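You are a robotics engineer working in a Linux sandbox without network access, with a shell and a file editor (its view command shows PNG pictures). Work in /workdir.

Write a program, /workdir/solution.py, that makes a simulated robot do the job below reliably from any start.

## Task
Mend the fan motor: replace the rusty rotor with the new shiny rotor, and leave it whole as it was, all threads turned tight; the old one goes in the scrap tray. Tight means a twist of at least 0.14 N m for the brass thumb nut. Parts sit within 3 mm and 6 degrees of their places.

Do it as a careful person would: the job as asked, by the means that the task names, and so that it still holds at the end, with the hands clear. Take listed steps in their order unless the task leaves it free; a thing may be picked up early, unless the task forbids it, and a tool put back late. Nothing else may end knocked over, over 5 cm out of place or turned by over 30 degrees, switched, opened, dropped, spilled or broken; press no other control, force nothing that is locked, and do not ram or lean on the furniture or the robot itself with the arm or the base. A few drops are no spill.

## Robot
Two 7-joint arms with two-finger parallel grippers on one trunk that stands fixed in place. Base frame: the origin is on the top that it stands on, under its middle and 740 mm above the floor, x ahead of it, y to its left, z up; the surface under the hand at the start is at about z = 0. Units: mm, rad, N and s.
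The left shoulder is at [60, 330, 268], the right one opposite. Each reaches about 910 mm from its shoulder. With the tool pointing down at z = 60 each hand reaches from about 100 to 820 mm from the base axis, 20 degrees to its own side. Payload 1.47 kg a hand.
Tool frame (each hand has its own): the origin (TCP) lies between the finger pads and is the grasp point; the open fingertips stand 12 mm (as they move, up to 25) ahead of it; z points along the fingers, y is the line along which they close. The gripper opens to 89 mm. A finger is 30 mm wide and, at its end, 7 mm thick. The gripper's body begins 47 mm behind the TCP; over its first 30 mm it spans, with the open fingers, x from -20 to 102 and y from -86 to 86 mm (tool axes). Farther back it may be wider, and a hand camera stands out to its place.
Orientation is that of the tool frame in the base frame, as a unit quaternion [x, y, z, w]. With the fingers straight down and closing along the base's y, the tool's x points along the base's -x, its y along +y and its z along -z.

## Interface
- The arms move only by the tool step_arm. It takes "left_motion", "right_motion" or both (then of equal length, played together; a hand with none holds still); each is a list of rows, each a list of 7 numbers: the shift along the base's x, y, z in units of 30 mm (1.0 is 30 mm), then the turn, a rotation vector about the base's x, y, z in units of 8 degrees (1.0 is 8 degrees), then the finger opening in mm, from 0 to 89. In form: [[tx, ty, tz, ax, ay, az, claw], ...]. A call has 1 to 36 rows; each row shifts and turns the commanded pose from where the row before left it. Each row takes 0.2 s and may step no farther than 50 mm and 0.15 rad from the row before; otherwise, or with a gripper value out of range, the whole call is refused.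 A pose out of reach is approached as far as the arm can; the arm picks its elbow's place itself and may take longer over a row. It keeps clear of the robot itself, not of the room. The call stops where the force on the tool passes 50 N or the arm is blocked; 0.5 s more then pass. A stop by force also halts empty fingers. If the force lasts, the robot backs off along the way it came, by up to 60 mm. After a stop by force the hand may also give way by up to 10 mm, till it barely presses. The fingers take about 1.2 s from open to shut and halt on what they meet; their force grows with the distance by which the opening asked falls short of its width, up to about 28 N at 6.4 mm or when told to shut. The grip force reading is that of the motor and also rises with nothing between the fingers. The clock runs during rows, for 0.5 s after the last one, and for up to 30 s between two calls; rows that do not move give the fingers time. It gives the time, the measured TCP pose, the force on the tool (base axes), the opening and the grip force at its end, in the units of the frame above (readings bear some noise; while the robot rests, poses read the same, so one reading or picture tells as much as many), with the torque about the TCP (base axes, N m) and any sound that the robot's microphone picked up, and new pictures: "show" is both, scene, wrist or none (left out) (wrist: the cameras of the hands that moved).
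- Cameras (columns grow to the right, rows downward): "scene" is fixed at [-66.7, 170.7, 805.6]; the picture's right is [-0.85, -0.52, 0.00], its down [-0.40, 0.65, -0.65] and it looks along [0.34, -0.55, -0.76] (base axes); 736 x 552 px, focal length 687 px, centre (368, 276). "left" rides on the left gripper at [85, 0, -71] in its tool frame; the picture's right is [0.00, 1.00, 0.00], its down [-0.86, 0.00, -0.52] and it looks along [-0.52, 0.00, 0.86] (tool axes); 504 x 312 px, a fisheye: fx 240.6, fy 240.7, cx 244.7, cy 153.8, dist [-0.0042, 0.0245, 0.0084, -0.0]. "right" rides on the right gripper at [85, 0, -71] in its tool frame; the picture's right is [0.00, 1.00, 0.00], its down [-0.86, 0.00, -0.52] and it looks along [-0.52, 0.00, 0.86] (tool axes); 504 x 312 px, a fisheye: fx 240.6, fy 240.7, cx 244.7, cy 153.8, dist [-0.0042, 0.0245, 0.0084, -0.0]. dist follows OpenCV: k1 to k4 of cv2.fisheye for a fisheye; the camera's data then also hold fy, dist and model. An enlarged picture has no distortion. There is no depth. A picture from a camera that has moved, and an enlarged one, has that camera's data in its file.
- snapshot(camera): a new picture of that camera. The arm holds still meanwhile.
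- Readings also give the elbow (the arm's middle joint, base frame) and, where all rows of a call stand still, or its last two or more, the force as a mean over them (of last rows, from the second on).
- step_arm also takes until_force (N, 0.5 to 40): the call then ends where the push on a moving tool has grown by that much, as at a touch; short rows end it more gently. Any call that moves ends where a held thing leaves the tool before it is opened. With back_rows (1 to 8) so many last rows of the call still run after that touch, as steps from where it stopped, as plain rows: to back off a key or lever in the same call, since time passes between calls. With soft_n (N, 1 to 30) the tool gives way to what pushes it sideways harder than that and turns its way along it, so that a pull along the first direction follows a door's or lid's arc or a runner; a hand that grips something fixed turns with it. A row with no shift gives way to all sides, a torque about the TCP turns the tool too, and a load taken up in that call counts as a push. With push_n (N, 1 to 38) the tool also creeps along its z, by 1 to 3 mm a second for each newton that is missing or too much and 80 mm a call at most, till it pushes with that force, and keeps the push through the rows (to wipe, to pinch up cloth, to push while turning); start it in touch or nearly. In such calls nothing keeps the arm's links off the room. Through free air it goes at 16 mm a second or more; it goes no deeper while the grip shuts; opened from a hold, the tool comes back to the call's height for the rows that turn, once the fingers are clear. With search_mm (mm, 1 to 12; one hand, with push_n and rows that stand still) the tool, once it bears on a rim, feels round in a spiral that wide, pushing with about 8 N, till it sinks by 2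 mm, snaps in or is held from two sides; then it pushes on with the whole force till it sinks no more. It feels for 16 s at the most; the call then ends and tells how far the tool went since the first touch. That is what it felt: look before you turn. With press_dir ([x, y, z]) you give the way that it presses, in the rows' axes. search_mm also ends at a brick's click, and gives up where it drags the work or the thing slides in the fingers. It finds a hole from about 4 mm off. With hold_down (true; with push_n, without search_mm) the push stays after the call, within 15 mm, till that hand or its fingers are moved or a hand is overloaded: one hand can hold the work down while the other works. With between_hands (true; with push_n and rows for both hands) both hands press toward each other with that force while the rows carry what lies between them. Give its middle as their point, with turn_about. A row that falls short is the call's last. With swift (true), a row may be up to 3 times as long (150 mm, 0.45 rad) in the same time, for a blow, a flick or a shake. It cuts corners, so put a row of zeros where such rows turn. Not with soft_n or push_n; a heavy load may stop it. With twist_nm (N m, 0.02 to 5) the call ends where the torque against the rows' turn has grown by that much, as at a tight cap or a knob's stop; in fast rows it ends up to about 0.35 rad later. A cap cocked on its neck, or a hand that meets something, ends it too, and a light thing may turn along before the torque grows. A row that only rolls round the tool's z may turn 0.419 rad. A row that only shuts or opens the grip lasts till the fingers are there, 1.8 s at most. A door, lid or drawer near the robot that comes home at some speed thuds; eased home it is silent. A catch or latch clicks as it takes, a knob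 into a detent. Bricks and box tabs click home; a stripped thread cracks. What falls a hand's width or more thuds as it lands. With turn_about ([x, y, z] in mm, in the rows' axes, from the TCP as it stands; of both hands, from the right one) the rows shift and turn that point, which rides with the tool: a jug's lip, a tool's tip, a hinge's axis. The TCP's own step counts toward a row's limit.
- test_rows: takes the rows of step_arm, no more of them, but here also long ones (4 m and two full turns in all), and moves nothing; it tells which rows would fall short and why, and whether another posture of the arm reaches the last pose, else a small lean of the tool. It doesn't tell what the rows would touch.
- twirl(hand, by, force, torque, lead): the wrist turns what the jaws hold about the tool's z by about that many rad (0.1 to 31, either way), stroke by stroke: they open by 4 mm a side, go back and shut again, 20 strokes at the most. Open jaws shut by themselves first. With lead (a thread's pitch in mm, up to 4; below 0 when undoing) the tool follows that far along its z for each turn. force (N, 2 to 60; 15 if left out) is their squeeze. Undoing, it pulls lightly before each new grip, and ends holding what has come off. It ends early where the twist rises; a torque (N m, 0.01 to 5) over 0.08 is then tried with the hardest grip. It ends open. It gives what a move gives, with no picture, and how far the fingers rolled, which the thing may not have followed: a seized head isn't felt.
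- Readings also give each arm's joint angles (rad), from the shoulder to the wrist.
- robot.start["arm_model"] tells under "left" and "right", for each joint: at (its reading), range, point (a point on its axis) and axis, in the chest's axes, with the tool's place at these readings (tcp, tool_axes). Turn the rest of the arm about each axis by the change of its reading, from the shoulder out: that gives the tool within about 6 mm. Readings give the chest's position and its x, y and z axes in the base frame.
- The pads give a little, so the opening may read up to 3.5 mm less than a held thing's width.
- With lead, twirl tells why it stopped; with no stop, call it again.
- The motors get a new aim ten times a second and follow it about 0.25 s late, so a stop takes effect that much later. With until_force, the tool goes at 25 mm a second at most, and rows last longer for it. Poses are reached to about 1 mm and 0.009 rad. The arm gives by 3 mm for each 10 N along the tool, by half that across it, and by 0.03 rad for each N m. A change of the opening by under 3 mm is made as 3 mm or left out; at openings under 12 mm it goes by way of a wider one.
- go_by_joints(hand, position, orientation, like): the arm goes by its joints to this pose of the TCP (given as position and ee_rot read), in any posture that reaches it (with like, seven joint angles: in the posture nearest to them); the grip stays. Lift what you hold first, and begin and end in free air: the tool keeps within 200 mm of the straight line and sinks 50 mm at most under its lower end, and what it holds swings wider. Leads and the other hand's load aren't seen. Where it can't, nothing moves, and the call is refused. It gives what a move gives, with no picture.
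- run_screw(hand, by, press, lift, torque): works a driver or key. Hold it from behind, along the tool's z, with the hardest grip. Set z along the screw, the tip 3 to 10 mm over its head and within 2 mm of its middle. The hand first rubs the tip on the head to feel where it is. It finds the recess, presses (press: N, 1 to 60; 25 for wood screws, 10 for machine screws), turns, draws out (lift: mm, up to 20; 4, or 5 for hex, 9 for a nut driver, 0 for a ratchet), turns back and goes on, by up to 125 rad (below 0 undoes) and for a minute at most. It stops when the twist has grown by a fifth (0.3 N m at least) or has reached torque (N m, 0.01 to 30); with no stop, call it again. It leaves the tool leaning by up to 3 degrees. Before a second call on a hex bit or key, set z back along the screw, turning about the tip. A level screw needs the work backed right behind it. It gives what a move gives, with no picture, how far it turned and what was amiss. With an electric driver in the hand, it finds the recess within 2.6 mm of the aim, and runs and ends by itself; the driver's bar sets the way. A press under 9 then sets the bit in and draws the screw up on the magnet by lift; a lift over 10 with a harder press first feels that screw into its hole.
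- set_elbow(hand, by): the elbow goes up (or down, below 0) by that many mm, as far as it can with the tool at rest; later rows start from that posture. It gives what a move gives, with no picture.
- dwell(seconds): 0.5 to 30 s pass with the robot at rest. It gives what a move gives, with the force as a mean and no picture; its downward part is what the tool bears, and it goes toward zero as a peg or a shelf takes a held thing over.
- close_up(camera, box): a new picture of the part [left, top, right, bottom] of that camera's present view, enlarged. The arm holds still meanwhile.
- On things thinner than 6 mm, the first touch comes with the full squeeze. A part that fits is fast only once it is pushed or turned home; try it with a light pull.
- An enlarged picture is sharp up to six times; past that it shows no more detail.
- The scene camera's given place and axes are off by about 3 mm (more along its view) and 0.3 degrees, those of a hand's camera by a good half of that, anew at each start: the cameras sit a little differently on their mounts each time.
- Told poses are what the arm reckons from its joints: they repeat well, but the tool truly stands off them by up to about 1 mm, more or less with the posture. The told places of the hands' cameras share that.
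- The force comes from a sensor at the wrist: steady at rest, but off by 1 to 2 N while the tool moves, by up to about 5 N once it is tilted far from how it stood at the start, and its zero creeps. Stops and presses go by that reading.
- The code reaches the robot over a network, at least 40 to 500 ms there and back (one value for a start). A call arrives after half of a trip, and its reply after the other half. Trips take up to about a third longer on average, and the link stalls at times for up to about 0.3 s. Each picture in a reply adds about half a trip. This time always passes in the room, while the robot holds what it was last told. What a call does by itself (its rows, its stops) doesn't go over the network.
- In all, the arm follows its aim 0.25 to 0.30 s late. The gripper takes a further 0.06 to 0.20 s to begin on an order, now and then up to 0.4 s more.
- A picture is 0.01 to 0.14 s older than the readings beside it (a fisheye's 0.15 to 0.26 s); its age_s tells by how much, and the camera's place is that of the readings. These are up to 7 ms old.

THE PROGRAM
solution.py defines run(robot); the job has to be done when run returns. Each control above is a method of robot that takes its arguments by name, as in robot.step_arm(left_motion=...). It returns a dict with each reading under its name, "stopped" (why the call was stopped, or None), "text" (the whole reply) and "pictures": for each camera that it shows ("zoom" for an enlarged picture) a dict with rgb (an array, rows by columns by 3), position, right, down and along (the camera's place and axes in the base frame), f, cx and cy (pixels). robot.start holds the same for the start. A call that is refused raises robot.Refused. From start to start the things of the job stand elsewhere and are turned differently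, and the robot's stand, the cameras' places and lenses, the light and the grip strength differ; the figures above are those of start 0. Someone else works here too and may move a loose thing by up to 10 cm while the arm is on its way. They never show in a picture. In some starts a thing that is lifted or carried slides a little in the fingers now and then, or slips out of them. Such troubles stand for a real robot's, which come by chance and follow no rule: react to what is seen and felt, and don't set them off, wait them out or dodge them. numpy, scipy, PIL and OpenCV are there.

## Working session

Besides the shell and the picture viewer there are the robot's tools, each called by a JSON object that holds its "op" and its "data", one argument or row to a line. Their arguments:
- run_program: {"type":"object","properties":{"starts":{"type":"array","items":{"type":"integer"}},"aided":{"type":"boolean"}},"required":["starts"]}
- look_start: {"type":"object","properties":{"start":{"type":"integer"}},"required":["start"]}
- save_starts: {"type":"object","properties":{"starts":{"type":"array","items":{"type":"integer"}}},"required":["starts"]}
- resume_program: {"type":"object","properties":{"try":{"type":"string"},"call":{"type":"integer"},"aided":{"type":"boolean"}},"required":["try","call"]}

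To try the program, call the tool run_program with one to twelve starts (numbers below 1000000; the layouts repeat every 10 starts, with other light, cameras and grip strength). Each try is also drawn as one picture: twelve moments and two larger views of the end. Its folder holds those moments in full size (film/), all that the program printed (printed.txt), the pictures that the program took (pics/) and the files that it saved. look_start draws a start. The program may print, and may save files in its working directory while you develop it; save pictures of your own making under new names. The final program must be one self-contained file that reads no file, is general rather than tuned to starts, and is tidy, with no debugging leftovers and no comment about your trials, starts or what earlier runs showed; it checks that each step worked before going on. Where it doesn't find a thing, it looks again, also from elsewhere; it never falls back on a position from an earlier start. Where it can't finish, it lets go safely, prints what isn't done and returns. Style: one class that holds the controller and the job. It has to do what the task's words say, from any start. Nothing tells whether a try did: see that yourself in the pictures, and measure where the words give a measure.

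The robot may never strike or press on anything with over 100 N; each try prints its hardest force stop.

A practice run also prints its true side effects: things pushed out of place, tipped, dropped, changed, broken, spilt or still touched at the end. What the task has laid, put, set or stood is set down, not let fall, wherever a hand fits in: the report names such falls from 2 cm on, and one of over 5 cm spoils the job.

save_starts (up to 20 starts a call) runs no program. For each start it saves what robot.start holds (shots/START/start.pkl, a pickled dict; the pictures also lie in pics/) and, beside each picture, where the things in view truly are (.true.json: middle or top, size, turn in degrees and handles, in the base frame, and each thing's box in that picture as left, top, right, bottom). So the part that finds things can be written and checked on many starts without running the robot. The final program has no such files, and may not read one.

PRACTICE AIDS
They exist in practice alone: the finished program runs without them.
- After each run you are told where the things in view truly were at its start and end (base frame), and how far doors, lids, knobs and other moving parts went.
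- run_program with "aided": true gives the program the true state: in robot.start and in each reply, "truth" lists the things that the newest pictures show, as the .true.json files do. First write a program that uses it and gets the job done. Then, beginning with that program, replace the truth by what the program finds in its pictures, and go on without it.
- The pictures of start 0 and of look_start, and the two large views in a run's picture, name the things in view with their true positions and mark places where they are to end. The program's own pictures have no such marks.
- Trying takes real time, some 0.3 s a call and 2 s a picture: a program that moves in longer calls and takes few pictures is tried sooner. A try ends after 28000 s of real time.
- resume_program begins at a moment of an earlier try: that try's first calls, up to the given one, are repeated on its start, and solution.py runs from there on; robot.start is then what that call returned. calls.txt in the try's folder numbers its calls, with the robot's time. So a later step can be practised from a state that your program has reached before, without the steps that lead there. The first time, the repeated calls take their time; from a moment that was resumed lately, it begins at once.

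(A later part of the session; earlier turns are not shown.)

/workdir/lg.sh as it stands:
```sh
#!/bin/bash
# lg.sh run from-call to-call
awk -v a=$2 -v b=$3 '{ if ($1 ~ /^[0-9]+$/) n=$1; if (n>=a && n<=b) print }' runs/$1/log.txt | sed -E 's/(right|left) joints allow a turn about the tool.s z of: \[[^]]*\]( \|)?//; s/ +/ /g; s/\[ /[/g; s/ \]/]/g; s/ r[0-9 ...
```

{"op": "run_program", "data": {
  "starts": [40,41,42,43,44,45,46,47,48,49],
  "aided": true
}}

```text
start 40: the program ran to its end; ended at 623 s after 365 calls; force stops 0; side effects: none; picture: runs/015_start40/film.png
truly, at the start (base frame, mm): fan motor body middle [207.0, -288.0, 63.0], turned -92.0 degrees; shiny rotor middle [272.0, -86.0, 75.0], turned -88.0 degrees; motor end cover middle [207.0, -288.0, 111.0], turned -92.0 degrees; brass thumb nut middle [209.0, -241.0, 122.0], turned -92.0 degrees; brass thumb nut middle [206.0, -336.0, 122.0], turned -92.0 degrees; rusty rotor middle [207.0, -288.0, 103.0], turned -92.0 degrees; scrap tray top [231.0, -563.0, 4.0], turned -109.0 degrees; fan motor leaflet middle [473.0, -287.0, 133.0], turned -84.0 degrees; scrap tray middle [231.0, -563.0, 16.0], turned -109.0 degrees; motor parts rest middle [215.0, -34.0, 15.0], turned -88.0 degrees; blue work t-shirt middle [464.0, 145.0, 43.0], its own corners (two of the hem, then the upper outer ends) [[587.0, 86.0, 2.0], [471.0, 148.0, 1.0], [486.0, 278.0, 1.0], [481.0, 35.0, 1.0]], the middle of its top edge [345.0, 170.0, 4.0], 14% lying open
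truly, at the end (base frame, mm): fan motor body middle [208.0, -288.0, 63.0], turned -92.0 degrees; shiny rotor middle [207.0, -288.0, 103.0], turned -151.0 degrees; motor end cover middle [208.0, -288.0, 111.0], turned -92.0 degrees; brass thumb nut middle [209.0, -240.0, 123.0], turned -164.0 degrees; brass thumb nut middle [206.0, -336.0, 123.0], turned -174.0 degrees; rusty rotor middle [225.0, -581.0, 26.0], turned 160.0 degrees; scrap tray top [231.0, -563.0, 4.0], turned -109.0 degrees; fan motor leaflet middle [473.0, -287.0, 133.0], turned -84.0 degrees; motor parts rest middle [215.0, -34.0, 15.0], turned -88.0 degrees; scrap tray middle [231.0, -563.0, 16.0], turned -109.0 degrees; blue work t-shirt middle [464.0, 145.0, 43.0], its own corners (two of the hem, then the upper outer ends) [[587.0, 86.0, 2.0], [471.0, 148.0, 1.0], [486.0, 278.0, 1.0], [481.0, 35.0, 1.0]], the middle of its top edge [345.0, 170.0, 4.0], 14% lying open
the spacer is not seen in its seat
calls 365 t 623.3 real 961

start 41: the program ran to its end; ended at 41 s after 57 calls; force stops 0; side effects: none; picture: runs/015_start41/film.png
truly, at the start (base frame, mm): fan motor body middle [189.0, -61.0, 63.0], turned -91.0 degrees; shiny rotor middle [203.0, 101.0, 75.0], turned -85.0 degrees; motor end cover middle [189.0, -61.0, 111.0], turned -91.0 degrees; brass thumb nut middle [191.0, -13.0, 122.0], turned -91.0 degrees; brass thumb nut middle [188.0, -109.0, 122.0], turned -91.0 degrees; rusty rotor middle [189.0, -61.0, 103.0], turned -91.0 degrees; scrap tray top [250.0, -376.0, 4.0], turned -84.0 degrees; fan motor leaflet middle [422.0, -18.0, 133.0], turned -80.0 degrees; scrap tray middle [250.0, -376.0, 16.0], turned -84.0 degrees; motor parts rest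 middle [143.0, 151.0, 15.0], turned -85.0 degrees
truly, at the end (base frame, mm): fan motor body middle [189.0, -61.0, 63.0], turned -91.0 degrees; shiny rotor middle [203.0, 101.0, 75.0], turned -85.0 degrees; motor end cover middle [189.0, -61.0, 111.0], turned -91.0 degrees; brass thumb nut middle [191.0, -13.0, 122.0], turned -91.0 degrees; brass thumb nut middle [188.0, -109.0, 122.0], turned -91.0 degrees; rusty rotor middle [189.0, -61.0, 103.0], turned -91.0 degrees; scrap tray top [250.0, -376.0, 4.0], turned -84.0 degrees; motor parts rest middle [143.0, 151.0, 15.0], turned -85.0 degrees; fan motor leaflet middle [422.0, -18.0, 133.0], turned -80.0 degrees; blue work t-shirt middle [436.0, 358.0, 43.0], its own corners (two of the hem, then the upper outer ends) [[560.0, 302.0, 2.0], [442.0, 360.0, 1.0], [454.0, 491.0, 1.0], [456.0, 247.0, 1.0]], the middle of its top edge [316.0, 379.0, 4.0], 14% lying open
ecent call last):
  File "solution.py", line 949, in run
    try: p.job.run()
         ~~~~~~~~~^^
  File "solution.py", line 856, in run
    self.study_rest()
    ~~~~~~~~~~~~~~~^^
  File "solution.py", line 926, in g
    out = fn(*a, **k)
  File "solution.py", line 528, in study_rest
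    part.spot = self.choose_spot(part)
                ~~~~~~~~~~~~~~~~^^^^^^
  File "solution.py", line 926, in g
    out = fn(*a, **k)
  File "solution.py", line 588, in choose_spot
    raise RuntimeError(f'there is no room to put the {part.name} down')
RuntimeError: there is no room to put the first nut down

calls 57 t 28.3 real 49

start 42: the program ran to its end; ended at 778 s after 374 calls; force stops 0; side effects: none; picture: runs/015_start42/film.png
truly, at the start (base frame, mm): fan motor body middle [261.0, -281.0, 63.0], turned -86.0 degrees; shiny rotor middle [268.0, -54.0, 75.0], turned -76.0 degrees; motor end cover middle [261.0, -281.0, 111.0], turned -86.0 degrees; brass thumb nut middle [258.0, -234.0, 122.0], turned -86.0 degrees; brass thumb nut middle [265.0, -329.0, 122.0], turned -86.0 degrees; rusty rotor middle [261.0, -281.0, 103.0], turned -86.0 degrees; scrap tray top [269.0, -518.0, 4.0], turned -81.0 degrees; scrap tray middle [269.0, -518.0, 16.0], turned -81.0 degrees; fan motor leaflet middle [465.0, -229.0, 133.0], turned -82.0 degrees; motor parts rest middle [201.0, -15.0, 15.0], turned -76.0 degrees; blue work t-shirt middle [457.0, 137.0, 43.0], its own corners (two of the hem, then the upper outer ends) [[582.0, 83.0, 2.0], [463.0, 140.0, 1.0], [474.0, 271.0, 1.0], [478.0, 27.0, 1.0]], the middle of its top edge [338.0, 157.0, 4.0], 14% lying open
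truly, at the end (base frame, mm): fan motor body middle [261.0, -281.0, 63.0], turned -85.0 degrees; shiny rotor middle [261.0, -281.0, 103.0], turned 111.0 degrees; motor end cover middle [261.0, -281.0, 111.0], turned -86.0 degrees; brass thumb nut middle [257.0, -233.0, 123.0], turned -158.0 degrees; brass thumb nut middle [265.0, -329.0, 123.0], turned -166.0 degrees; rusty rotor middle [266.0, -499.0, 26.0], turned -171.0 degrees; scrap tray top [269.0, -518.0, 4.0], turned -81.0 degrees; fan motor leaflet middle [465.0, -229.0, 133.0], turned -82.0 degrees; scrap tray middle [269.0, -518.0, 16.0], turned -81.0 degrees; motor parts rest middle [201.0, -15.0, 15.0], turned -76.0 degrees; blue work t-shirt middle [457.0, 137.0, 43.0], its own corners (two of the hem, then the upper outer ends) [[582.0, 83.0, 2.0], [463.0, 140.0, 1.0], [474.0, 271.0, 1.0], [478.0, 27.0, 1.0]], the middle of its top edge [338.0, 157.0, 4.0], 14% lying open
the spacer is not seen in its seat
calls 374 t 776.7 real 1106

start 43: the program ran to its end; ended at 634 s after 371 calls; force stops 0; side effects: none; picture: runs/015_start43/film.png
truly, at the start (base frame, mm): fan motor body middle [185.0, -146.0, 63.0], turned -70.0 degrees; shiny rotor middle [251.0, 100.0, 75.0], turned -87.0 degrees; motor end cover middle [185.0, -146.0, 111.0], turned -70.0 degrees; brass thumb nut middle [168.0, -101.0, 122.0], turned -70.0 degrees; brass thumb nut middle [201.0, -191.0, 122.0], turned -70.0 degrees; rusty rotor middle [185.0, -146.0, 103.0], turned -70.0 degrees; scrap tray top [192.0, -399.0, 4.0], turned -89.0 degrees; fan motor leaflet middle [430.0, -140.0, 133.0], turned -96.0 degrees; motor parts rest middle [192.0, 152.0, 15.0], turned -87.0 degrees; blue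 work t-shirt middle [481.0, 287.0, 43.0], its own corners (two of the hem, then the upper outer ends) [[596.0, 214.0, 2.0], [487.0, 289.0, 1.0], [518.0, 417.0, 1.0], [485.0, 175.0, 1.0]], the middle of its top edge [366.0, 325.0, 4.0], 14% lying open
truly, at the end (base frame, mm): fan motor body middle [185.0, -146.0, 63.0], turned -70.0 degrees; shiny rotor middle [184.0, -146.0, 103.0], turned -97.0 degrees; motor end cover middle [185.0, -146.0, 111.0], turned -70.0 degrees; brass thumb nut middle [168.0, -101.0, 123.0], turned -144.0 degrees; brass thumb nut middle [201.0, -192.0, 123.0], turned -141.0 degrees; rusty rotor middle [189.0, -418.0, 26.0], turned -179.0 degrees; scrap tray top [192.0, -399.0, 4.0], turned -89.0 degrees; fan motor leaflet middle [430.0, -140.0, 133.0], turned -96.0 degrees; scrap tray middle [192.0, -399.0, 16.0], turned -89.0 degrees; motor parts rest middle [192.0, 152.0, 15.0], turned -87.0 degrees; blue work t-shirt middle [481.0, 287.0, 43.0], its own corners (two of the hem, then the upper outer ends) [[596.0, 214.0, 2.0], [487.0, 289.0, 1.0], [518.0, 417.0, 1.0], [485.0, 175.0, 1.0]], the middle of its top edge [366.0, 325.0, 4.0], 14% lying open
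the spacer is not seen in its seat
calls 371 t 634.3 real 967

start 44: the program ran to its end; ended at 658 s after 360 calls; force stops 0; side effects: none; picture: runs/015_start44/film.png
truly, at the start (base frame, mm): fan motor body middle [219.0, 93.0, 63.0], turned -84.0 degrees; shiny rotor middle [286.0, 328.0, 75.0], turned -94.0 degrees; motor end cover middle [219.0, 93.0, 111.0], turned -84.0 degrees; brass thumb nut middle [214.0, 141.0, 122.0], turned -84.0 degrees; brass thumb nut middle [225.0, 45.0, 122.0], turned -84.0 degrees; rusty rotor middle [219.0, 93.0, 103.0], turned -84.0 degrees; scrap tray top [186.0, -169.0, 4.0], turned -93.0 degrees; fan motor leaflet middle [451.0, 85.0, 133.0], turned -94.0 degrees; scrap tray middle [186.0, -169.0, 16.0], turned -93.0 degrees; motor parts rest middle [235.0, 387.0, 15.0], turned -94.0 degrees
truly, at the end (base frame, mm): fan motor body middle [219.0, 93.0, 63.0], turned -83.0 degrees; shiny rotor middle [219.0, 93.0, 103.0], turned 169.0 degrees; motor end cover middle [219.0, 93.0, 111.0], turned -83.0 degrees; brass thumb nut middle [214.0, 141.0, 123.0], turned -165.0 degrees; brass thumb nut middle [225.0, 45.0, 123.0], turned -162.0 degrees; rusty rotor middle [184.0, -152.0, 26.0], turned 176.0 degrees; scrap tray top [186.0, -169.0, 4.0], turned -93.0 degrees; fan motor leaflet middle [451.0, 85.0, 133.0], turned -94.0 degrees; scrap tray middle [186.0, -169.0, 16.0], turned -93.0 degrees; motor parts rest middle [235.0, 387.0, 15.0], turned -94.0 degrees
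the shiny rotor is not seen in its seat
the spacer is not seen in its seat
calls 359 t 657.6 real 973

start 45: the program ran to its end; ended at 116 s after 57 calls; force stops 0; side effects: none; picture: runs/015_start45/film.png
truly, at the start (base frame, mm): fan motor body middle [210.0, -261.0, 63.0], turned -92.0 degrees; shiny rotor middle [257.0, -70.0, 75.0], turned -70.0 degrees; motor end cover middle [210.0, -261.0, 111.0], turned -92.0 degrees; brass thumb nut middle [212.0, -213.0, 122.0], turned -92.0 degrees; brass thumb nut middle [209.0, -309.0, 122.0], turned -92.0 degrees; rusty rotor middle [210.0, -261.0, 103.0], turned -92.0 degrees; scrap tray top [253.0, -564.0, 4.0], turned -86.0 degrees; fan motor leaflet middle [485.0, -229.0, 133.0], turned -87.0 degrees; blue work t-shirt middle [443.0, 166.0, 43.0], its own corners (two of the hem, then the upper outer ends) [[568.0, 113.0, 2.0], [449.0, 169.0, 1.0], [458.0, 300.0, 1.0], [466.0, 56.0, 1.0]], the middle of its top edge [323.0, 185.0, 4.0], 14% lying open; motor parts rest middle [186.0, -37.0, 15.0], turned -70.0 degrees; scrap tray middle [253.0, -564.0, 16.0], turned -86.0 degrees
truly, at the end (base frame, mm): fan motor body middle [210.0, -260.0, 63.0], turned -91.0 degrees; shiny rotor middle [257.0, -70.0, 75.0], turned -70.0 degrees; motor end cover middle [210.0, -260.0, 111.0], turned -91.0 degrees; brass thumb nut middle [170.0, 46.0, 18.0], turned -124.0 degrees; brass thumb nut middle [208.0, -308.0, 122.0], turned -91.0 degrees; rusty rotor middle [210.0, -260.0, 103.0], turned -91.0 degrees; scrap tray top [253.0, -564.0, 4.0], turned -86.0 degrees; motor parts rest middle [186.0, -37.0, 15.0], turned -70.0 degrees; blue work t-shirt middle [443.0, 166.0,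 43.0], its own corners (two of the hem, then the upper outer ends) [[568.0, 113.0, 2.0], [449.0, 169.0, 1.0], [458.0, 300.0, 1.0], [466.0, 56.0, 1.0]], the middle of its top edge [323.0, 185.0, 4.0], 14% lying open
^^^^^^^^^^^
        hand=self.hand, position=place.tolist(), orientation=Rotation.from_matrix(rot).as_quat().tolist(),
        ^^^^^^^^^^^^^^^^^^^^^^^^^^^^^^^^^^^^^^^^^^^^^^^^^^^^^^^^^^^^^^^^^^^^^^^^^^^^^^^^^^^^^^^^^^^^^^^^^^
        like=self.posture(place, rot).tolist()))
        ^^^^^^^^^^^^^^^^^^^^^^^^^^^^^^^^^^^^^^^^
  File "solution.py", line 935, in _note2
    try: _note(self, reply, aim)
         ~~~~~^^^^^^^^^^^^^^^^^^
  File "solution.py", line 302, in note
    raise LookupError(f'the {self.held.name} slipped out of the fingers')
LookupError: the first nut slipped out of the fingers

calls 57 t 116.3 real 187

start 46: the program ran to its end; ended at 641 s after 370 calls; force stops 0; side effects: none; picture: runs/015_start46/film.png
truly, at the start (base frame, mm): fan motor body middle [252.0, -264.0, 63.0], turned -78.0 degrees; shiny rotor middle [240.0, -85.0, 75.0], turned -90.0 degrees; motor end cover middle [252.0, -264.0, 111.0], turned -78.0 degrees; brass thumb nut middle [242.0, -217.0, 122.0], turned -78.0 degrees; brass thumb nut middle [262.0, -311.0, 122.0], turned -78.0 degrees; rusty rotor middle [252.0, -264.0, 103.0], turned -78.0 degrees; scrap tray top [281.0, -554.0, 4.0], turned -91.0 degrees; scrap tray middle [281.0, -554.0, 16.0], turned -91.0 degrees; fan motor leaflet middle [456.0, -293.0, 133.0], turned -88.0 degrees; blue work t-shirt middle [462.0, 152.0, 43.0], its own corners (two of the hem, then the upper outer ends) [[586.0, 96.0, 2.0], [468.0, 155.0, 1.0], [480.0, 285.0, 1.0], [482.0, 42.0,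 1.0]], the middle of its top edge [343.0, 174.0, 4.0], 14% lying open; motor parts rest middle [185.0, -30.0, 15.0], turned -90.0 degrees
truly, at the end (base frame, mm): fan motor body middle [252.0, -264.0, 63.0], turned -78.0 degrees; shiny rotor middle [252.0, -264.0, 103.0], turned -125.0 degrees; motor end cover middle [252.0, -264.0, 111.0], turned -79.0 degrees; brass thumb nut middle [242.0, -217.0, 123.0], turned -151.0 degrees; brass thumb nut middle [262.0, -311.0, 123.0], turned 177.0 degrees; rusty rotor middle [280.0, -572.0, 26.0], turned 179.0 degrees; scrap tray top [281.0, -554.0, 4.0], turned -91.0 degrees; fan motor leaflet middle [456.0, -293.0, 133.0], turned -88.0 degrees; motor parts rest middle [185.0, -30.0, 15.0], turned -90.0 degrees; scrap tray middle [281.0, -554.0, 16.0], turned -91.0 degrees; blue work t-shirt middle [462.0, 152.0, 43.0], its own corners (two of the hem, then the upper outer ends) [[586.0, 96.0, 2.0], [468.0, 155.0, 1.0], [480.0, 285.0, 1.0], [482.0, 42.0, 1.0]], the middle of its top edge [343.0, 174.0, 4.0], 14% lying open
the spacer is not seen in its seat
calls 370 t 641.0 real 983

start 47: the program ran to its end; ended at 638 s after 370 calls; force stops 0; side effects: none; picture: runs/015_start47/film.png
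truly, at the start (base frame, mm): fan motor body middle [205.0, -322.0, 63.0], turned -78.0 degrees; shiny rotor middle [229.0, -110.0, 75.0], turned -87.0 degrees; motor end cover middle [205.0, -322.0, 111.0], turned -78.0 degrees; brass thumb nut middle [194.0, -275.0, 122.0], turned -78.0 degrees; brass thumb nut middle [215.0, -368.0, 122.0], turned -78.0 degrees; rusty rotor middle [205.0, -322.0, 103.0], turned -78.0 degrees; scrap tray top [202.0, -551.0, 4.0], turned -66.0 degrees; scrap tray middle [202.0, -551.0, 16.0], turned -66.0 degrees; blue work t-shirt middle [473.0, 119.0, 43.0], its own corners (two of the hem, then the upper outer ends) [[592.0, 53.0, 2.0], [479.0, 121.0, 1.0], [501.0, 250.0, 1.0], [484.0, 7.0, 1.0]], the middle of its top edge [355.0, 150.0, 4.0], 14% lying open; motor parts rest middle [171.0, -57.0, 15.0], turned -87.0 degrees; fan motor leaflet middle [470.0, -298.0, 133.0], turned -73.0 degrees
truly, at the end (base frame, mm): fan motor body middle [205.0, -321.0, 63.0], turned -78.0 degrees; shiny rotor middle [205.0, -321.0, 103.0], turned -151.0 degrees; motor end cover middle [205.0, -321.0, 111.0], turned -78.0 degrees; brass thumb nut middle [195.0, -274.0, 123.0], turned -166.0 degrees; brass thumb nut middle [214.0, -368.0, 123.0], turned -158.0 degrees; rusty rotor middle [208.0, -566.0, 26.0], turned -156.0 degrees; scrap tray top [202.0, -551.0, 4.0], turned -66.0 degrees; fan motor leaflet middle [470.0, -298.0, 133.0], turned -73.0 degrees; scrap tray middle [202.0, -551.0, 16.0], turned -66.0 degrees; motor parts rest middle [171.0, -57.0, 15.0], turned -87.0 degrees; blue work t-shirt middle [473.0, 119.0, 43.0], its own corners (two of the hem, then the upper outer ends) [[592.0, 53.0, 2.0], [479.0, 121.0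, 1.0], [501.0, 250.0, 1.0], [484.0, 7.0, 1.0]], the middle of its top edge [355.0, 150.0, 4.0], 14% lying open
the spacer is not seen in its seat
calls 370 t 637.4 real 989

start 48: the program ran to its end; ended at 220 s after 107 calls; force stops 0; side effects: fm rotor old is still touched; picture: runs/015_start48/film.png
truly, at the start (base frame, mm): fan motor body middle [232.0, -304.0, 63.0], turned -104.0 degrees; shiny rotor middle [263.0, -70.0, 75.0], turned -77.0 degrees; motor end cover middle [232.0, -304.0, 111.0], turned -104.0 degrees; brass thumb nut middle [243.0, -257.0, 122.0], turned -104.0 degrees; brass thumb nut middle [220.0, -350.0, 122.0], turned -104.0 degrees; rusty rotor middle [232.0, -304.0, 103.0], turned -104.0 degrees; scrap tray top [231.0, -517.0, 4.0], turned -87.0 degrees; blue work t-shirt middle [458.0, 138.0, 43.0], its own corners (two of the hem, then the upper outer ends) [[583.0, 84.0, 2.0], [464.0, 141.0, 1.0], [475.0, 272.0, 1.0], [480.0, 28.0, 1.0]], the middle of its top edge [338.0, 158.0, 4.0], 14% lying open; fan motor leaflet middle [470.0, -291.0, 133.0], turned -81.0 degrees; motor parts rest middle [197.0, -28.0, 15.0], turned -77.0 degrees; scrap tray middle [231.0, -517.0, 16.0], turned -87.0 degrees
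truly, at the end (base frame, mm): fan motor body middle [232.0, -304.0, 63.0], turned -104.0 degrees; shiny rotor middle [263.0, -70.0, 75.0], turned -77.0 degrees; motor end cover middle [232.0, -304.0, 112.0], turned -104.0 degrees; brass thumb nut middle [157.0, 44.0, 18.0], turned -80.0 degrees; brass thumb nut middle [206.0, -163.0, 8.0], turned -144.0 degrees; rusty rotor middle [231.0, -303.0, 104.0], turned -104.0 degrees; scrap tray top [231.0, -517.0, 4.0], turned -87.0 degrees; fan motor leaflet middle [470.0, -291.0, 133.0], turned -81.0 degrees; scrap tray middle [231.0, -517.0, 16.0], turned -87.0 degrees; motor parts rest middle [197.0, -28.0, 15.0], turned -77.0 degrees; blue work t-shirt middle [458.0, 138.0, 43.0], its own corners (two of the hem, then the upper outer ends) [[583.0, 84.0, 2.0], [464.0, 141.0, 1.0], [475.0, 272.0, 1.0], [480.0, 28.0, 1.0]], the middle of its top edge [338.0, 158.0, 4.0], 14% lying open
, in move
    return self.play([self.row(shift / count, rotvec / count)] * count, **guards)
           ~~~~~~~~~^^^^^^^^^^^^^^^^^^^^^^^^^^^^^^^^^^^^^^^^^^^^^^^^^^^^^^^^^^^^^
  File "solution.py", line 325, in play
    self.note(reply, None if diverted else (place, rot))
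    ~~~~~~~~~^^^^^^^^^^^^^^^^^^^^^^^^^^^^^^^^^^^^^^^^^^^
  File "solution.py", line 935, in _note2
    try: _note(self, reply, aim)
         ~~~~~^^^^^^^^^^^^^^^^^^
  File "solution.py", line 302, in note
    raise LookupError(f'the {self.held.name} slipped out of the fingers')
LookupError: the cover slipped out of the fingers

calls 107 t 219.9 real 339

start 49: the program ran to its end; ended at 249 s after 114 calls; force stops 0; side effects: fm rotor old is still touched; picture: runs/015_start49/film.png
truly, at the start (base frame, mm): fan motor body middle [226.0, 43.0, 63.0], turned -112.0 degrees; shiny rotor middle [277.0, 247.0, 75.0], turned -92.0 degrees; motor end cover middle [226.0, 43.0, 111.0], turned -112.0 degrees; brass thumb nut middle [245.0, 88.0, 122.0], turned -112.0 degrees; brass thumb nut middle [208.0, -1.0, 122.0], turned -112.0 degrees; rusty rotor middle [226.0, 43.0, 103.0], turned -112.0 degrees; scrap tray top [169.0, -186.0, 4.0], turned -90.0 degrees; fan motor leaflet middle [459.0, 43.0, 133.0], turned -99.0 degrees; blue work t-shirt middle [516.0, 434.0, 43.0], its own corners (two of the hem, then the upper outer ends) [[626.0, 354.0, 2.0], [522.0, 435.0, 1.0], [560.0, 561.0, 1.0], [513.0, 322.0, 1.0]], the middle of its top edge [403.0, 479.0, 4.0], 14% lying open; motor parts rest middle [224.0, 305.0, 15.0], turned -92.0 degrees
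truly, at the end (base frame, mm): fan motor body middle [226.0, 43.0, 63.0], turned -112.0 degrees; shiny rotor middle [277.0, 247.0, 75.0], turned -92.0 degrees; motor end cover middle [226.0, 44.0, 112.0], turned -112.0 degrees; brass thumb nut middle [312.0, 474.0, 8.0], turned -42.0 degrees; brass thumb nut middle [312.0, 521.0, 8.0], turned -40.0 degrees; rusty rotor middle [226.0, 44.0, 104.0], turned -112.0 degrees; scrap tray top [169.0, -186.0, 4.0], turned -90.0 degrees; fan motor leaflet middle [459.0, 43.0, 133.0], turned -99.0 degrees; scrap tray middle [169.0, -186.0, 16.0], turned -90.0 degrees; motor parts rest middle [224.0, 305.0, 15.0], turned -92.0 degrees
, in move
    return self.play([self.row(shift / count, rotvec / count)] * count, **guards)
           ~~~~~~~~~^^^^^^^^^^^^^^^^^^^^^^^^^^^^^^^^^^^^^^^^^^^^^^^^^^^^^^^^^^^^^
  File "solution.py", line 325, in play
    self.note(reply, None if diverted else (place, rot))
    ~~~~~~~~~^^^^^^^^^^^^^^^^^^^^^^^^^^^^^^^^^^^^^^^^^^^
  File "solution.py", line 935, in _note2
    try: _note(self, reply, aim)
         ~~~~~^^^^^^^^^^^^^^^^^^
  File "solution.py", line 302, in note
    raise LookupError(f'the {self.held.name} slipped out of the fingers')
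LookupError: the cover slipped out of the fingers

calls 113 t 248.9 real 379
```

```bash
cd /workdir
./lg.sh 015_start45 46 60 'test' 330; echo; ./lg.sh 015_start48 102 108 'test' 330; echo; ./lg.sh 015_start49 108 114 'test' 330
```

```text
 46 step5 t88.8 [212.3 -212.5 147.8] yaw177.9/tilt0.4 F [-1.6 -1.2 0.2] T [0.03 -0.01 0.03] op 22.0 28.4 q3 -0.42 {'until_force': 5} stopped in row 2 (right hand): the force on the tool changed by as much as was asked; the commanded pose now lies on the row's line, as far along as the tool got
 T fan motor body (210,-260,63,-92,0)
 T motor end cover (210,-260,111,-92,0)
 T brass thumb nut (211,-212,126,152,0) (209,-308,122,-92,0)
 T rusty rotor (210,-260,103,-92,0)
 47 step14 t92.9 [211.2 -211.4 147.6] yaw-102.6/tilt0.2 F [-0.1 0.2 -0.1] T [-0.02 -0.03 0.01] op 30.1 0.1 q3 0.66 
 48 step15 t97.4 [212.5 -212.3 148.4] yaw178.1/tilt0.5 F [0.6 -4.1 -1.7] T [0. -0.08 0.] op 21.3 27.8 q3 -0.43 
 T brass thumb nut (211,-212,127,72,0) (209,-308,122,-92,0)
 49 step5 t98.5 [211.7 -212.2 148.7] yaw177.9/tilt0.4 F [-2.1 -1.7 0.] T [0.03 -0.03 0.03] op 21.3 28.2 q3 -0.42 {'until_force': 5} stopped in row 2 (right hand): the force on the tool changed by as much as was asked; the commanded pose now lies on the row's line, as far along as the tool got
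 T fan motor body (210,-260,63,-91,0)
 T motor end cover (210,-260,111,-91,0)
 T brass thumb nut (211,-212,127,72,0) (208,-308,122,-91,0)
 T rusty rotor (210,-260,103,-91,0)
 50 step14 t102.5 [211.5 -211.1 148.6] yaw-102.6/tilt0.3 F [-0.2 -0.2 -0.2] T [0.02 -0.03 0.01] op 30.4 0.0 q3 0.66 
 51 step15 t106.8 [211.4 -211.6 149.6] yaw177.5/tilt0.4 F [-0.1 -0.1 -0.2] T [0. -0.01 0.01] op 21.7 27.9 q3 -0.42 
 T brass thumb nut (211,-212,128,-9,0) (208,-308,122,-91,0)
 52 step5 t108.4 [211.1 -211.7 163.7] yaw177.4/tilt0.3 F [-0.2 -0.1 -0.5] T [0.01 -0.03 0.01] op 21.7 27.8 q3 -0.40 {'until_force': 5} 
 T brass thumb nut (211,-212,142,-9,0) (208,-308,122,-91,0)
== put_aside
== visit_rest
 53 step4 t109.9 [211.3 -212. 280.] yaw177.4/tilt0.4 F [-0.3 -0.1 -0.3] T [0.03 -0.05 0.01] op 21.7 27.9 q3 -0.28 
 T brass thumb nut (211,-212,259,-9,0) (208,-308,122,-91,0)
 54 go_b t113.1 [186.3 -35.9 280.] yaw66.7/tilt0.2 F [-0.3 -0.3 -0.1] T [0.06 -0.06 0.01] op 21.7 28.2 q3 0.03 
 T brass thumb nut (186,-36,258,-120,0) (208,-308,122,-91,0)
 56 close_up [144, 0, 345, 200]
 -> fit arr36 [186.37 -36.54 0.] yaw19.8/tilt0.0 => ([186.16 -36.31 0.] yaw19.8/tilt0.0 0.85)
 57 go_b t116.3 [169.9 43.8 280.] yaw73.3/tilt0.3 F [-0.5 -0.3 -0.1] T [0.04 -0.08 0.01] op 0.0 22.8 q3 0.04 heard: thud | stopped (right hand): the held thing left the tool; the commanded pose is now the measured one
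 T brass thumb nut (170,46,18,-124,0) (208,-308,122,-91,0)
Traceback (most recent call last):
 File "solution.py", line 949, in run
 try: p.job.run()
 ~~~~~~~~~^^
 File "solution.py", line 859, in run
 self.put_aside()
 ~~~~~~~~~~~~~~^^
 File "solution.py", line 926, in g
 out = fn(*a, **k)
 File "solution.py", line 684, in put_aside
 self.travel(place)
 ~~~~~~~~~~~^^^^^^^
 File "solution.py", line 385, in travel
 self.note(self.robot.go_by_joints(
 ~~~~~~~~~^^^^^^^^^^^^^^^^^^^^^^^^^
 File "solution.py", line 935, in _note2
 try: _note(self, reply, aim)
 ~~~~~^^^^^^^^^^^^^^^^^^
 File "solution.py", line 302, in note
 raise LookupError(f'the {self.held.name} slipped out of the fingers')
LookupError: the first nut slipped out of the fingers


 103 close_up [146, 50, 341, 245]
 -> search arr100 [230.88 -303.45 90.] 4 => ([231.68 -303.45 90.] yaw76.2/tilt0.0 0.74)
 -> fit arr100 [231.68 -303.45 90.] yaw76.2/tilt0.0 => ([231.55 -303.61 90.] yaw76.2/tilt0.0 0.69)
 -> sight => True
== close_on cover
 104 step1 t213.0 [231.1 -302.8 196.5] yaw8.8/tilt0.2 F [-0.4 0.2 0.6] T [-0.03 -0.05 0.01] op 39.6 0.0 q3 0.01 
 105 step2 t215.7 [232.3 -302.7 144.8] yaw8.8/tilt0.2 F [-0.3 -0.1 0.4] T [0.01 -0.05 0.] op 39.6 0.0 q3 0.01 {'until_force': 4} 
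 106 step2 t217.3 [232.3 -303. 144.6] yaw8.8/tilt0.3 F [0. -1.7 0.3] T [-0.08 -0.04 0.] op 23.5 27.7 q3 0.01 
 T motor end cover (231,-303,111,-104,0)
 -> close_on => True
 107 step2 t219.9 [231.2 -303.2 182.4] yaw8.9/tilt0.1 F [-0.1 0.2 -3.2] T [-0.03 -0.01 0.] op 7.7 28.2 q3 0.01 {'until_force': 9} stopped in row 2 (right hand): the held thing left the tool; the commanded pose is now the measured one
 T motor end cover (232,-304,112,-104,0)
 T rusty rotor (231,-303,104,-104,0)
Traceback (most recent call last):
 File "solution.py", line 949, in run
 try: p.job.run()
 ~~~~~~~~~^^
 File "solution.py", line 861, in run
 self.take_from_motor(part)
 ~~~~~~~~~~~~~~~~~~~~^^^^^^
 File "solution.py", line 926, in g
 out = fn(*a, **k)
 File "solution.py", line 658, in take_from_motor
 return self.lift(part.entry + 5)
 ~~~~~~~~~^^^^^^^^^^^^^^^^
 File "solution.py", line 642, in lift
 if not self.move(at_height(self.aim[0], height), until_force=9):
 ~~~~~~~~~^^^^^^^^^^^^^^^^^^^^^^^^^^^^^^^^^^^^^^^^^^^^^^^
 File "solution.py", line 334, in move
 return self.play([self.row(shift / count, rotvec / count)] * count, **guards)
 ~~~~~~~~~^^^^^^^^^^^^^^^^^^^^^^^^^^^^^^^^^^^^^^^^^^^^^^^^^^^^^^^^^^^^^
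 File "solution.py", line 325, in play
 self.note(reply, None if diverted else (place, rot))
 ~~~~~~~~~^^^^^^^^^^^^^^^^^^^^^^^^^^^^^^^^^^^^^^^^^^^
 File "solution.py", line 935, in _note2
 try: _note(self, reply, aim)
 ~~~~~^^^^^^^^^^^^^^^^^^
 File "solution.py", line 302, in note
 raise LookupError(f'the {self.held.name} slipped out of the fingers')
LookupError: the cover slipped out of the fingers


 109 close_up [150, 52, 343, 245]
 -> search arr100 [225.62 43.75 90.] 4 => ([225.62 42.95 90.] yaw67.4/tilt0.0 0.70)
 -> fit arr100 [225.62 42.95 90.] yaw67.4/tilt0.0 => ([225.79 43.63 90.] yaw67.4/tilt0.0 0.72)
 -> sight => True
== close_on cover
 110 step1 t242.5 [225.8 43.7 197.] yaw-60.1/tilt0.1 F [0.2 -0.3 -0.1] T [0.04 0.03 0.01] op 39.6 0.0 q3 0.04 
 111 step2 t245.3 [226.5 43.1 145.1] yaw-60.1/tilt0.1 F [0.2 0. -0.2] T [-0.01 0.04 0.01] op 39.6 0.1 q3 0.05 {'until_force': 4} 
 112 step2 t247.0 [226.4 43.3 144.9] yaw-60.1/tilt0.1 F [-0.4 -0.5 -0.3] T [0.03 0.01 0.] op 23.5 27.8 q3 0.05 
 T motor end cover (227,44,111,-112,0)
 -> close_on => True
 113 step2 t248.9 [225.8 44.1 175.5] yaw-60.1/tilt0.2 F [0.3 0.2 -0.1] T [0. 0.07 0.] op 7.7 21.8 q3 0.05 {'until_force': 9} stopped in row 2 (left hand): the held thing left the tool; the commanded pose is now the measured one
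 T motor end cover (226,44,111,-112,1)
 T rusty rotor (226,44,104,-112,1)
Traceback (most recent call last):
 File "solution.py", line 949, in run
 try: p.job.run()
 ~~~~~~~~~^^
 File "solution.py", line 861, in run
 self.take_from_motor(part)
 ~~~~~~~~~~~~~~~~~~~~^^^^^^
 File "solution.py", line 926, in g
 out = fn(*a, **k)
 File "solution.py", line 658, in take_from_motor
 return self.lift(part.entry + 5)
 ~~~~~~~~~^^^^^^^^^^^^^^^^
 File "solution.py", line 642, in lift
 if not self.move(at_height(self.aim[0], height), until_force=9):
 ~~~~~~~~~^^^^^^^^^^^^^^^^^^^^^^^^^^^^^^^^^^^^^^^^^^^^^^^
 File "solution.py", line 334, in move
 return self.play([self.row(shift / count, rotvec / count)] * count, **guards)
 ~~~~~~~~~^^^^^^^^^^^^^^^^^^^^^^^^^^^^^^^^^^^^^^^^^^^^^^^^^^^^^^^^^^^^^
 File "solution.py", line 325, in play
 self.note(reply, None if diverted else (place, rot))
 ~~~~~~~~~^^^^^^^^^^^^^^^^^^^^^^^^^^^^^^^^^^^^^^^^^^^
 File "solution.py", line 935, in _note2
 try: _note(self, reply, aim)
 ~~~~~^^^^^^^^^^^^^^^^^^
 File "solution.py", line 302, in note
 raise LookupError(f'the {self.held.name} slipped out of the fingers')
LookupError: the cover slipped out of the fingers
```

```bash
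cd /workdir
python - <<'EOF'
import re,numpy as np
for s in range(40,50):
    try: L=open(f'runs/015_start{s}/hold.txt').read().strip().split('\n')
    except: continue
    out=[];prev=None;pn=None
    for l in L:
        m=re.match(r'(\d+) (.*) \[(.*)\] tilt (\S+)',l)
        if not m: continue
        v=np.array(m[3].split(),float); t=0 if m[4]=='None' else float(m[4]); n=int(m[1])
        if prev is not None and m[2]==pn and n-pk<6 and (np.abs(v-prev[0]).max()>2.2 or abs(t-prev[1])>1.5): out.append(f'{n} {m[2]} {prev[0]}/{prev[1]}->{v}/{t}')
        prev=(v,t);pn=m[2];pk=n
    print(s,len(L)); print('  '+'\n  '.join(out[:14]))
EOF
```

```text
40 110
  149 rusty rotor [-0.1  0.5  0.4]/0.0->[-0.3  0.1 -0.4]/20.0
  152 rusty rotor [ 0.3  0.4 -0.4]/20.0->[-27.5   0.2 -18.8]/88.0
41 1
  
42 114
  153 rusty rotor [-0.2  1.   0.2]/1.0->[-2.2  0.9 -0.5]/18.0
  156 rusty rotor [-2.7  0.5  0.2]/18.0->[ 25.7   0.8 -18.3]/88.0
43 111
  157 rusty rotor [-0.1  0.1 -0.4]/0.0->[ 0.2 -0.  -0.1]/20.0
  160 rusty rotor [ 0.3 -0.4 -0.1]/20.0->[-27.1   0.3 -18.4]/87.0
44 109
  151 rusty rotor [ 0.6  0.3 -0.5]/0.0->[-2.4 -0.1  0.3]/15.0
  154 rusty rotor [-3.5  0.4 -0.1]/14.0->[ 28.4  -0.8 -19.4]/88.0
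45 15
  57 first nut [-0.1 -0.6  2. ]/0.0->[  2.7  -1.1 242.1]/0.0
46 112
  151 rusty rotor [-0.1  0.3  0.3]/0.0->[ 0.7 -0.6  0.3]/20.0
  154 rusty rotor [-0.  -0.2 -0.5]/21.0->[-27.1  -0.5 -18.7]/87.0
47 113
  152 rusty rotor [-0.1  0.5 -0.4]/0.0->[0.  0.2 0.4]/20.0
  155 rusty rotor [-0.4  0.3 -0.4]/20.0->[-28.9  -0.1 -18.9]/87.0
48 33
  
49 37
  
```

```bash
cd /workdir && for s in 40 42 43 44 46 47; do echo "--- $s"; grep -E "lower_into =>|search_mm|check_in_hand =>|close_on => False|sight => False|heard|REFUSED|out of reach" runs/015_start$s/log.txt | sed -E 's/ +/ /g; s/-> //; s/ r[0-9]+ / /' | cut -c1-150 | grep -v " test " | sed -E 's/check_in_hand => /H/; s/lower_into => /L/' | tr '\n' '|' | cut -c1-1100; echo; done; python - <<'EOF'
import numpy as np
for s in (40,42,44):
    E=np.loadtxt(f'runs/015_start{s}/err.txt'); print(s,np.median(E[:,1:],0),np.percentile(np.abs(E[:,1:]),68,0),np.percentile(np.abs(E[:,1:]),95,0))
EOF
```

```text
--- 40
 H([ 0.64 -0.25 -0. ] 0.42)| L-0.10| H([-0.46 0.27 -0. ] 0.25)| L-0.40| sight => False| H([ 0.04 -0.11 0. ] 0.71)| L0.10| H([ 0.2 -0.07 -0. ] 0.64)| L4.61| H([ 0.14 -0.07 0. ] 0.67)| 316 step2 t526.0 [ 209.3 -240.1 148.7] yaw31.6/tilt0.1 F [0.2 0. 0.8] T [ 0.05 -0.07 0. ] op 22.1 27.6 q3 0.12 {'push_n': 4, 'search_mm': 3} the righ| L4.80|

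--- 42
 H([0.07 0.07 0. ] 0.55)| L-0.40| H([-0.11 -0.22 -0. ] 0.22)| L0.00| sight => False| H([ 0.23 0.38 -0. ] 0.71)| L-0.10| H([-0.43 0. 0. ] 0.60)| L4.60| H([ 0.3 0.3 -0. ] 0.71)| 328 step2 t664.6 [ 257.1 -232.9 146.9] yaw26.0/tilt0.0 F [-0.2 0.1 1.2] T [ 0.02 -0.06 -0.01] op 21.6 27.6 q3 0.10 {'push_n': 4, 'search_mm': 3} the | L4.00|

--- 43
 H([ 0.7 -0.16 0. ] 0.70)| L-0.20| H([-0.64 -0.13 -0. ] 0.25)| L-0.11| sight => False| sight => False| H([ 0.36 -0.21 -0. ] 0.61)| L0.00| H([ 0.35 -0.23 0. ] 0.69)| L4.60| H([-0.75 0.2 0. ] 0.62)| L4.20|

--- 44
 1 set_ t1.0 [331.6 207.7 378.9] yaw180.0/tilt0.0 F [ 0. 0.2 -0.1] T [-0.02 0. -0.01] op 88.7 0.1 q3 -0.35 {'by': 120} left hand out of reach, approac| REFUSED go_by_joints it found no way there; nothing moved| H([0.96 0.21 0.01] 0.72)| L0.50| sight => False| H([-0.08 -0.11 -0. ] 0.44)| L0.10| sight => False| H([0.35 0.16 0. ] 0.54)| L-0.30| H([ 0.24 -0.01 -0. ] 0.69)| L4.70| H([ 0.43 0.15 -0. ] 0.62)| 315 step2 t559.6 [213.1 141. 146.7] yaw-50.9/tilt0.3 F [ 1.1 -0.1 0.9] T [-0.06 -0.04 0. ] op 21.6 27.5 q3 -0.01 {'push_n': 4, 'search_mm': 3} the le| L4.10|

--- 46
 H([ 0.38 -0.41 -0. ] 0.50)| L0.10| H([-0.46 -0.53 0. ] 0.19)| L-0.10| sight => False| H([-0.19 0.09 -0. ] 0.65)| L-0.20| H([-0. 0.11 -0. ] 0.62)| 259 step2 t424.3 [ 260.6 -311.5 147.6] yaw5.3/tilt0.6 F [-0.1 0.9 0. ] T [ 0.03 -0.01 0. ] op 21.9 27.7 q3 -0.09 {'push_n': 4, 'search_mm': 3} the ri| L4.50| H([-0.41 -0.17 -0. ] 0.57)| L4.50|

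--- 47
 12 step7 t15.7 [ 203.5 -321.6 229.8] yaw73.7/tilt0.3 F [0.1 0. 0. ] T [0. 0.01 0. ] op 88.8 0.1 q3 -0.25 right hand out of reach, approached as far a| H([ 0.26 -0.29 0. ] 0.50)| L-0.10| H([-0.65 -0.39 0.01] 0.25)| L0.10| sight => False| H([-0.9 -0.52 -0. ] 0.67)| L-0.40| H([ 0.03 -0.51 -0. ] 0.60)| L4.60| H([-0.01 -0.16 0. ] 0.71)| 322 step2 t540.5 [ 194.7 -274.1 148.3] yaw22.6/tilt0.5 F [ 0.1 -0.6 0.1] T [ 0.02 -0.13 0. ] op 22.0 28.4 q3 0.13 {'push_n': 4, 'search_mm': 3} the r| L4.70|

40 [0.08 0.   0.2  0.   0.   0.  ] [0.3008 0.38   0.6    0.22   0.16   0.2208] [0.71  0.904 1.    0.44  0.32  0.752]
42 [-0.08  0.06  0.    0.01  0.    0.  ] [0.4852 0.4352 0.5    0.16   0.1752 0.22  ] [0.976 0.89  1.064 0.396 0.388 0.588]
44 [0.06  0.075 0.    0.    0.    0.02 ] [0.3868 0.47   0.5    0.16   0.15   0.19  ] [0.709  0.9235 1.1    0.34   0.4105 0.66  ]
```

```bash
cd /workdir && for s in 40 41 42 43 44 45 46 47 48 49; do echo "--- $s"; grep -E "choose_spot =>" runs/015_start$s/log.txt | sed -E 's/ +/ /g; s/-> choose_spot => //; s/\/tilt0.0//' | tr '\n' ' '; echo; done; ./lg.sh 015_start43 195 225 'test|close_up|T (fan|brass|rusty|shiny)' 150 | awk '/pick_up spacer/{f=1} f' | head -50 | cut -c1-130; awk '/== pick_up cover/{f=1} /== put_in_motor cover/{f=0} f' runs/015_start43/log.txt | grep -E "T motor|sight|search" | cut -c1-150
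```

```text
--- 40
 ([ 135.53 -113.27 10. ] yaw143.0 70.79)  ([167.53 -33.27 10. ] yaw142.3 70.08)  ([191.53 46.73 10. ] yaw143.0 70.75)  ([151.53 102.73 0. ] yaw150.3 78.06) 
--- 41
 ([263.35 262.98 0. ] yaw155.6 131.07)  ([ 239.35 -201.02 0. ] yaw60.2 35.72) 
--- 42
 ([ 160.78 -109.96 10. ] yaw146.1 65.39)  ([152.78 26.04 10. ] yaw96.1 15.39)  ([168.78 -61.96 10. ] yaw178.6 97.91)  ([ 208.78 -149.96 0. ] yaw101.1 20.43) 
--- 43
 ([160.43 71.85 10. ] yaw159.9 105.97)  ([160.43 159.85 10. ] yaw132.4 78.41)  ([208.43 231.85 10. ] yaw9.2 -44.80)  ([160.43 15.85 0. ] yaw157.8 103.81) 
--- 44
 ([235.88 466.77 10. ] yaw-169.6 37.87)  ([163.88 570.77 0. ] yaw-140.8 66.66)  ([219.88 522.77 0. ] yaw-67.1 140.33)  ([267.88 522.77 0. ] yaw165.4 12.84) 
--- 45
 ([ 162.37 -132.54 10. ] yaw-174.3 122.60)  ([154.37 -44.54 10. ] yaw134.8 71.71)  ([170.37 43.46 10. ] yaw-163.4 133.54)  ([146.37 91.46 0. ] yaw171.5 108.42) 
--- 46
 ([ 105.17 -109.74 10. ] yaw41.1 -41.59)  ([161.17 -45.74 10. ] yaw153.1 70.41)  ([153.17 50.26 10. ] yaw-171.1 106.23)  ([201.17 50.26 10. ] yaw-117.7 159.63) 
--- 47
 ([ 147.1 -127.79 10. ] yaw-74.6 186.70)  ([163.1 128.21 0. ] yaw176.0 77.32)  ([ 107.1 -103.79 10. ] yaw57.0 -41.76)  ([155.1 24.21 10. ] yaw113.7 14.97) 
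--- 48
 ([ 149.37 -123.71 10. ] yaw134.0 66.57)  ([157.37 -35.71 10. ] yaw139.2 71.69)  ([157.37 44.29 10. ] yaw172.9 105.42)  ([ 205.37 -163.71 0. ] yaw86.3 18.84) 
--- 49
 ([272.46 432.45 0. ] yaw153.1 25.74)  ([208.46 496.45 0. ] yaw175.6 48.27)  ([312.46 472.45 0. ] yaw-143.3 89.43)  ([312.46 520.45 0. ] yaw-165.7 67.03) 
== sight cover 12
      -> search arr100 [160.65 160.52  10.  ] 12 => ([166.25 164.52  10.  ] yaw132.3/tilt0.0 0.11)
      -> sight => False
== sight cover 115
      -> search arr100 [160.65 160.52  10.  ] 115 => ([207.15 168.02  10.  ] yaw130.3/tilt0.0 0.96)
      -> sight => True
== sight cover 12
      -> search arr100 [207.45 168.58  10.  ] 12 => ([207.45 169.38  10.  ] yaw131.2/tilt0.0 0.96)
      -> sight => True
== sight cover 5
      -> search arr100 [207.32 168.74  10.  ] 5 => ([208.12 169.54  10.  ] yaw131.2/tilt0.0 0.76)
      -> sight => True
        T motor end cover (207,169,57,-49,0)
```

View /workdir/runs/015_start45/film.png

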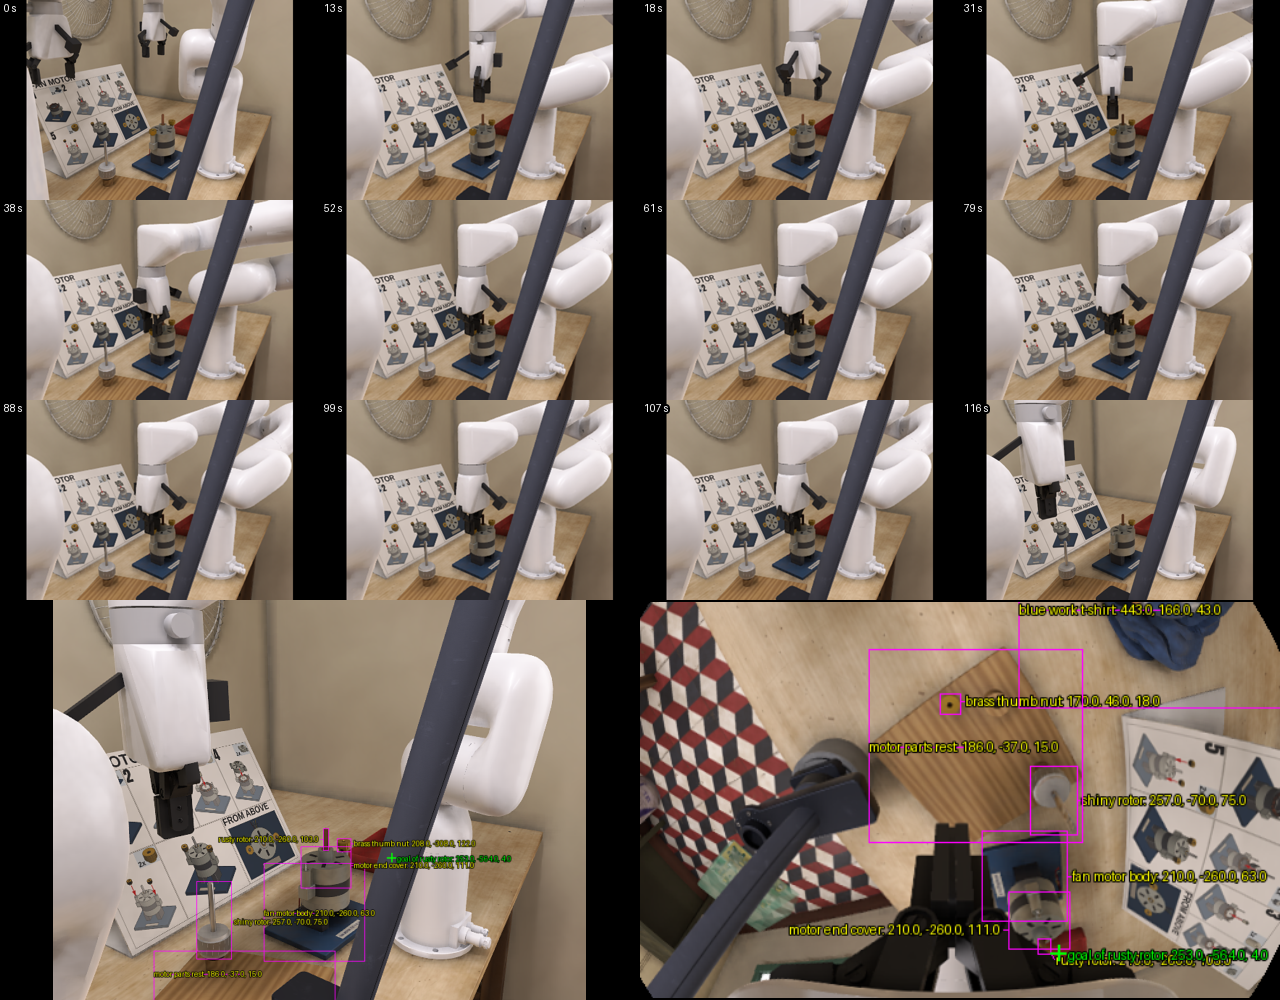

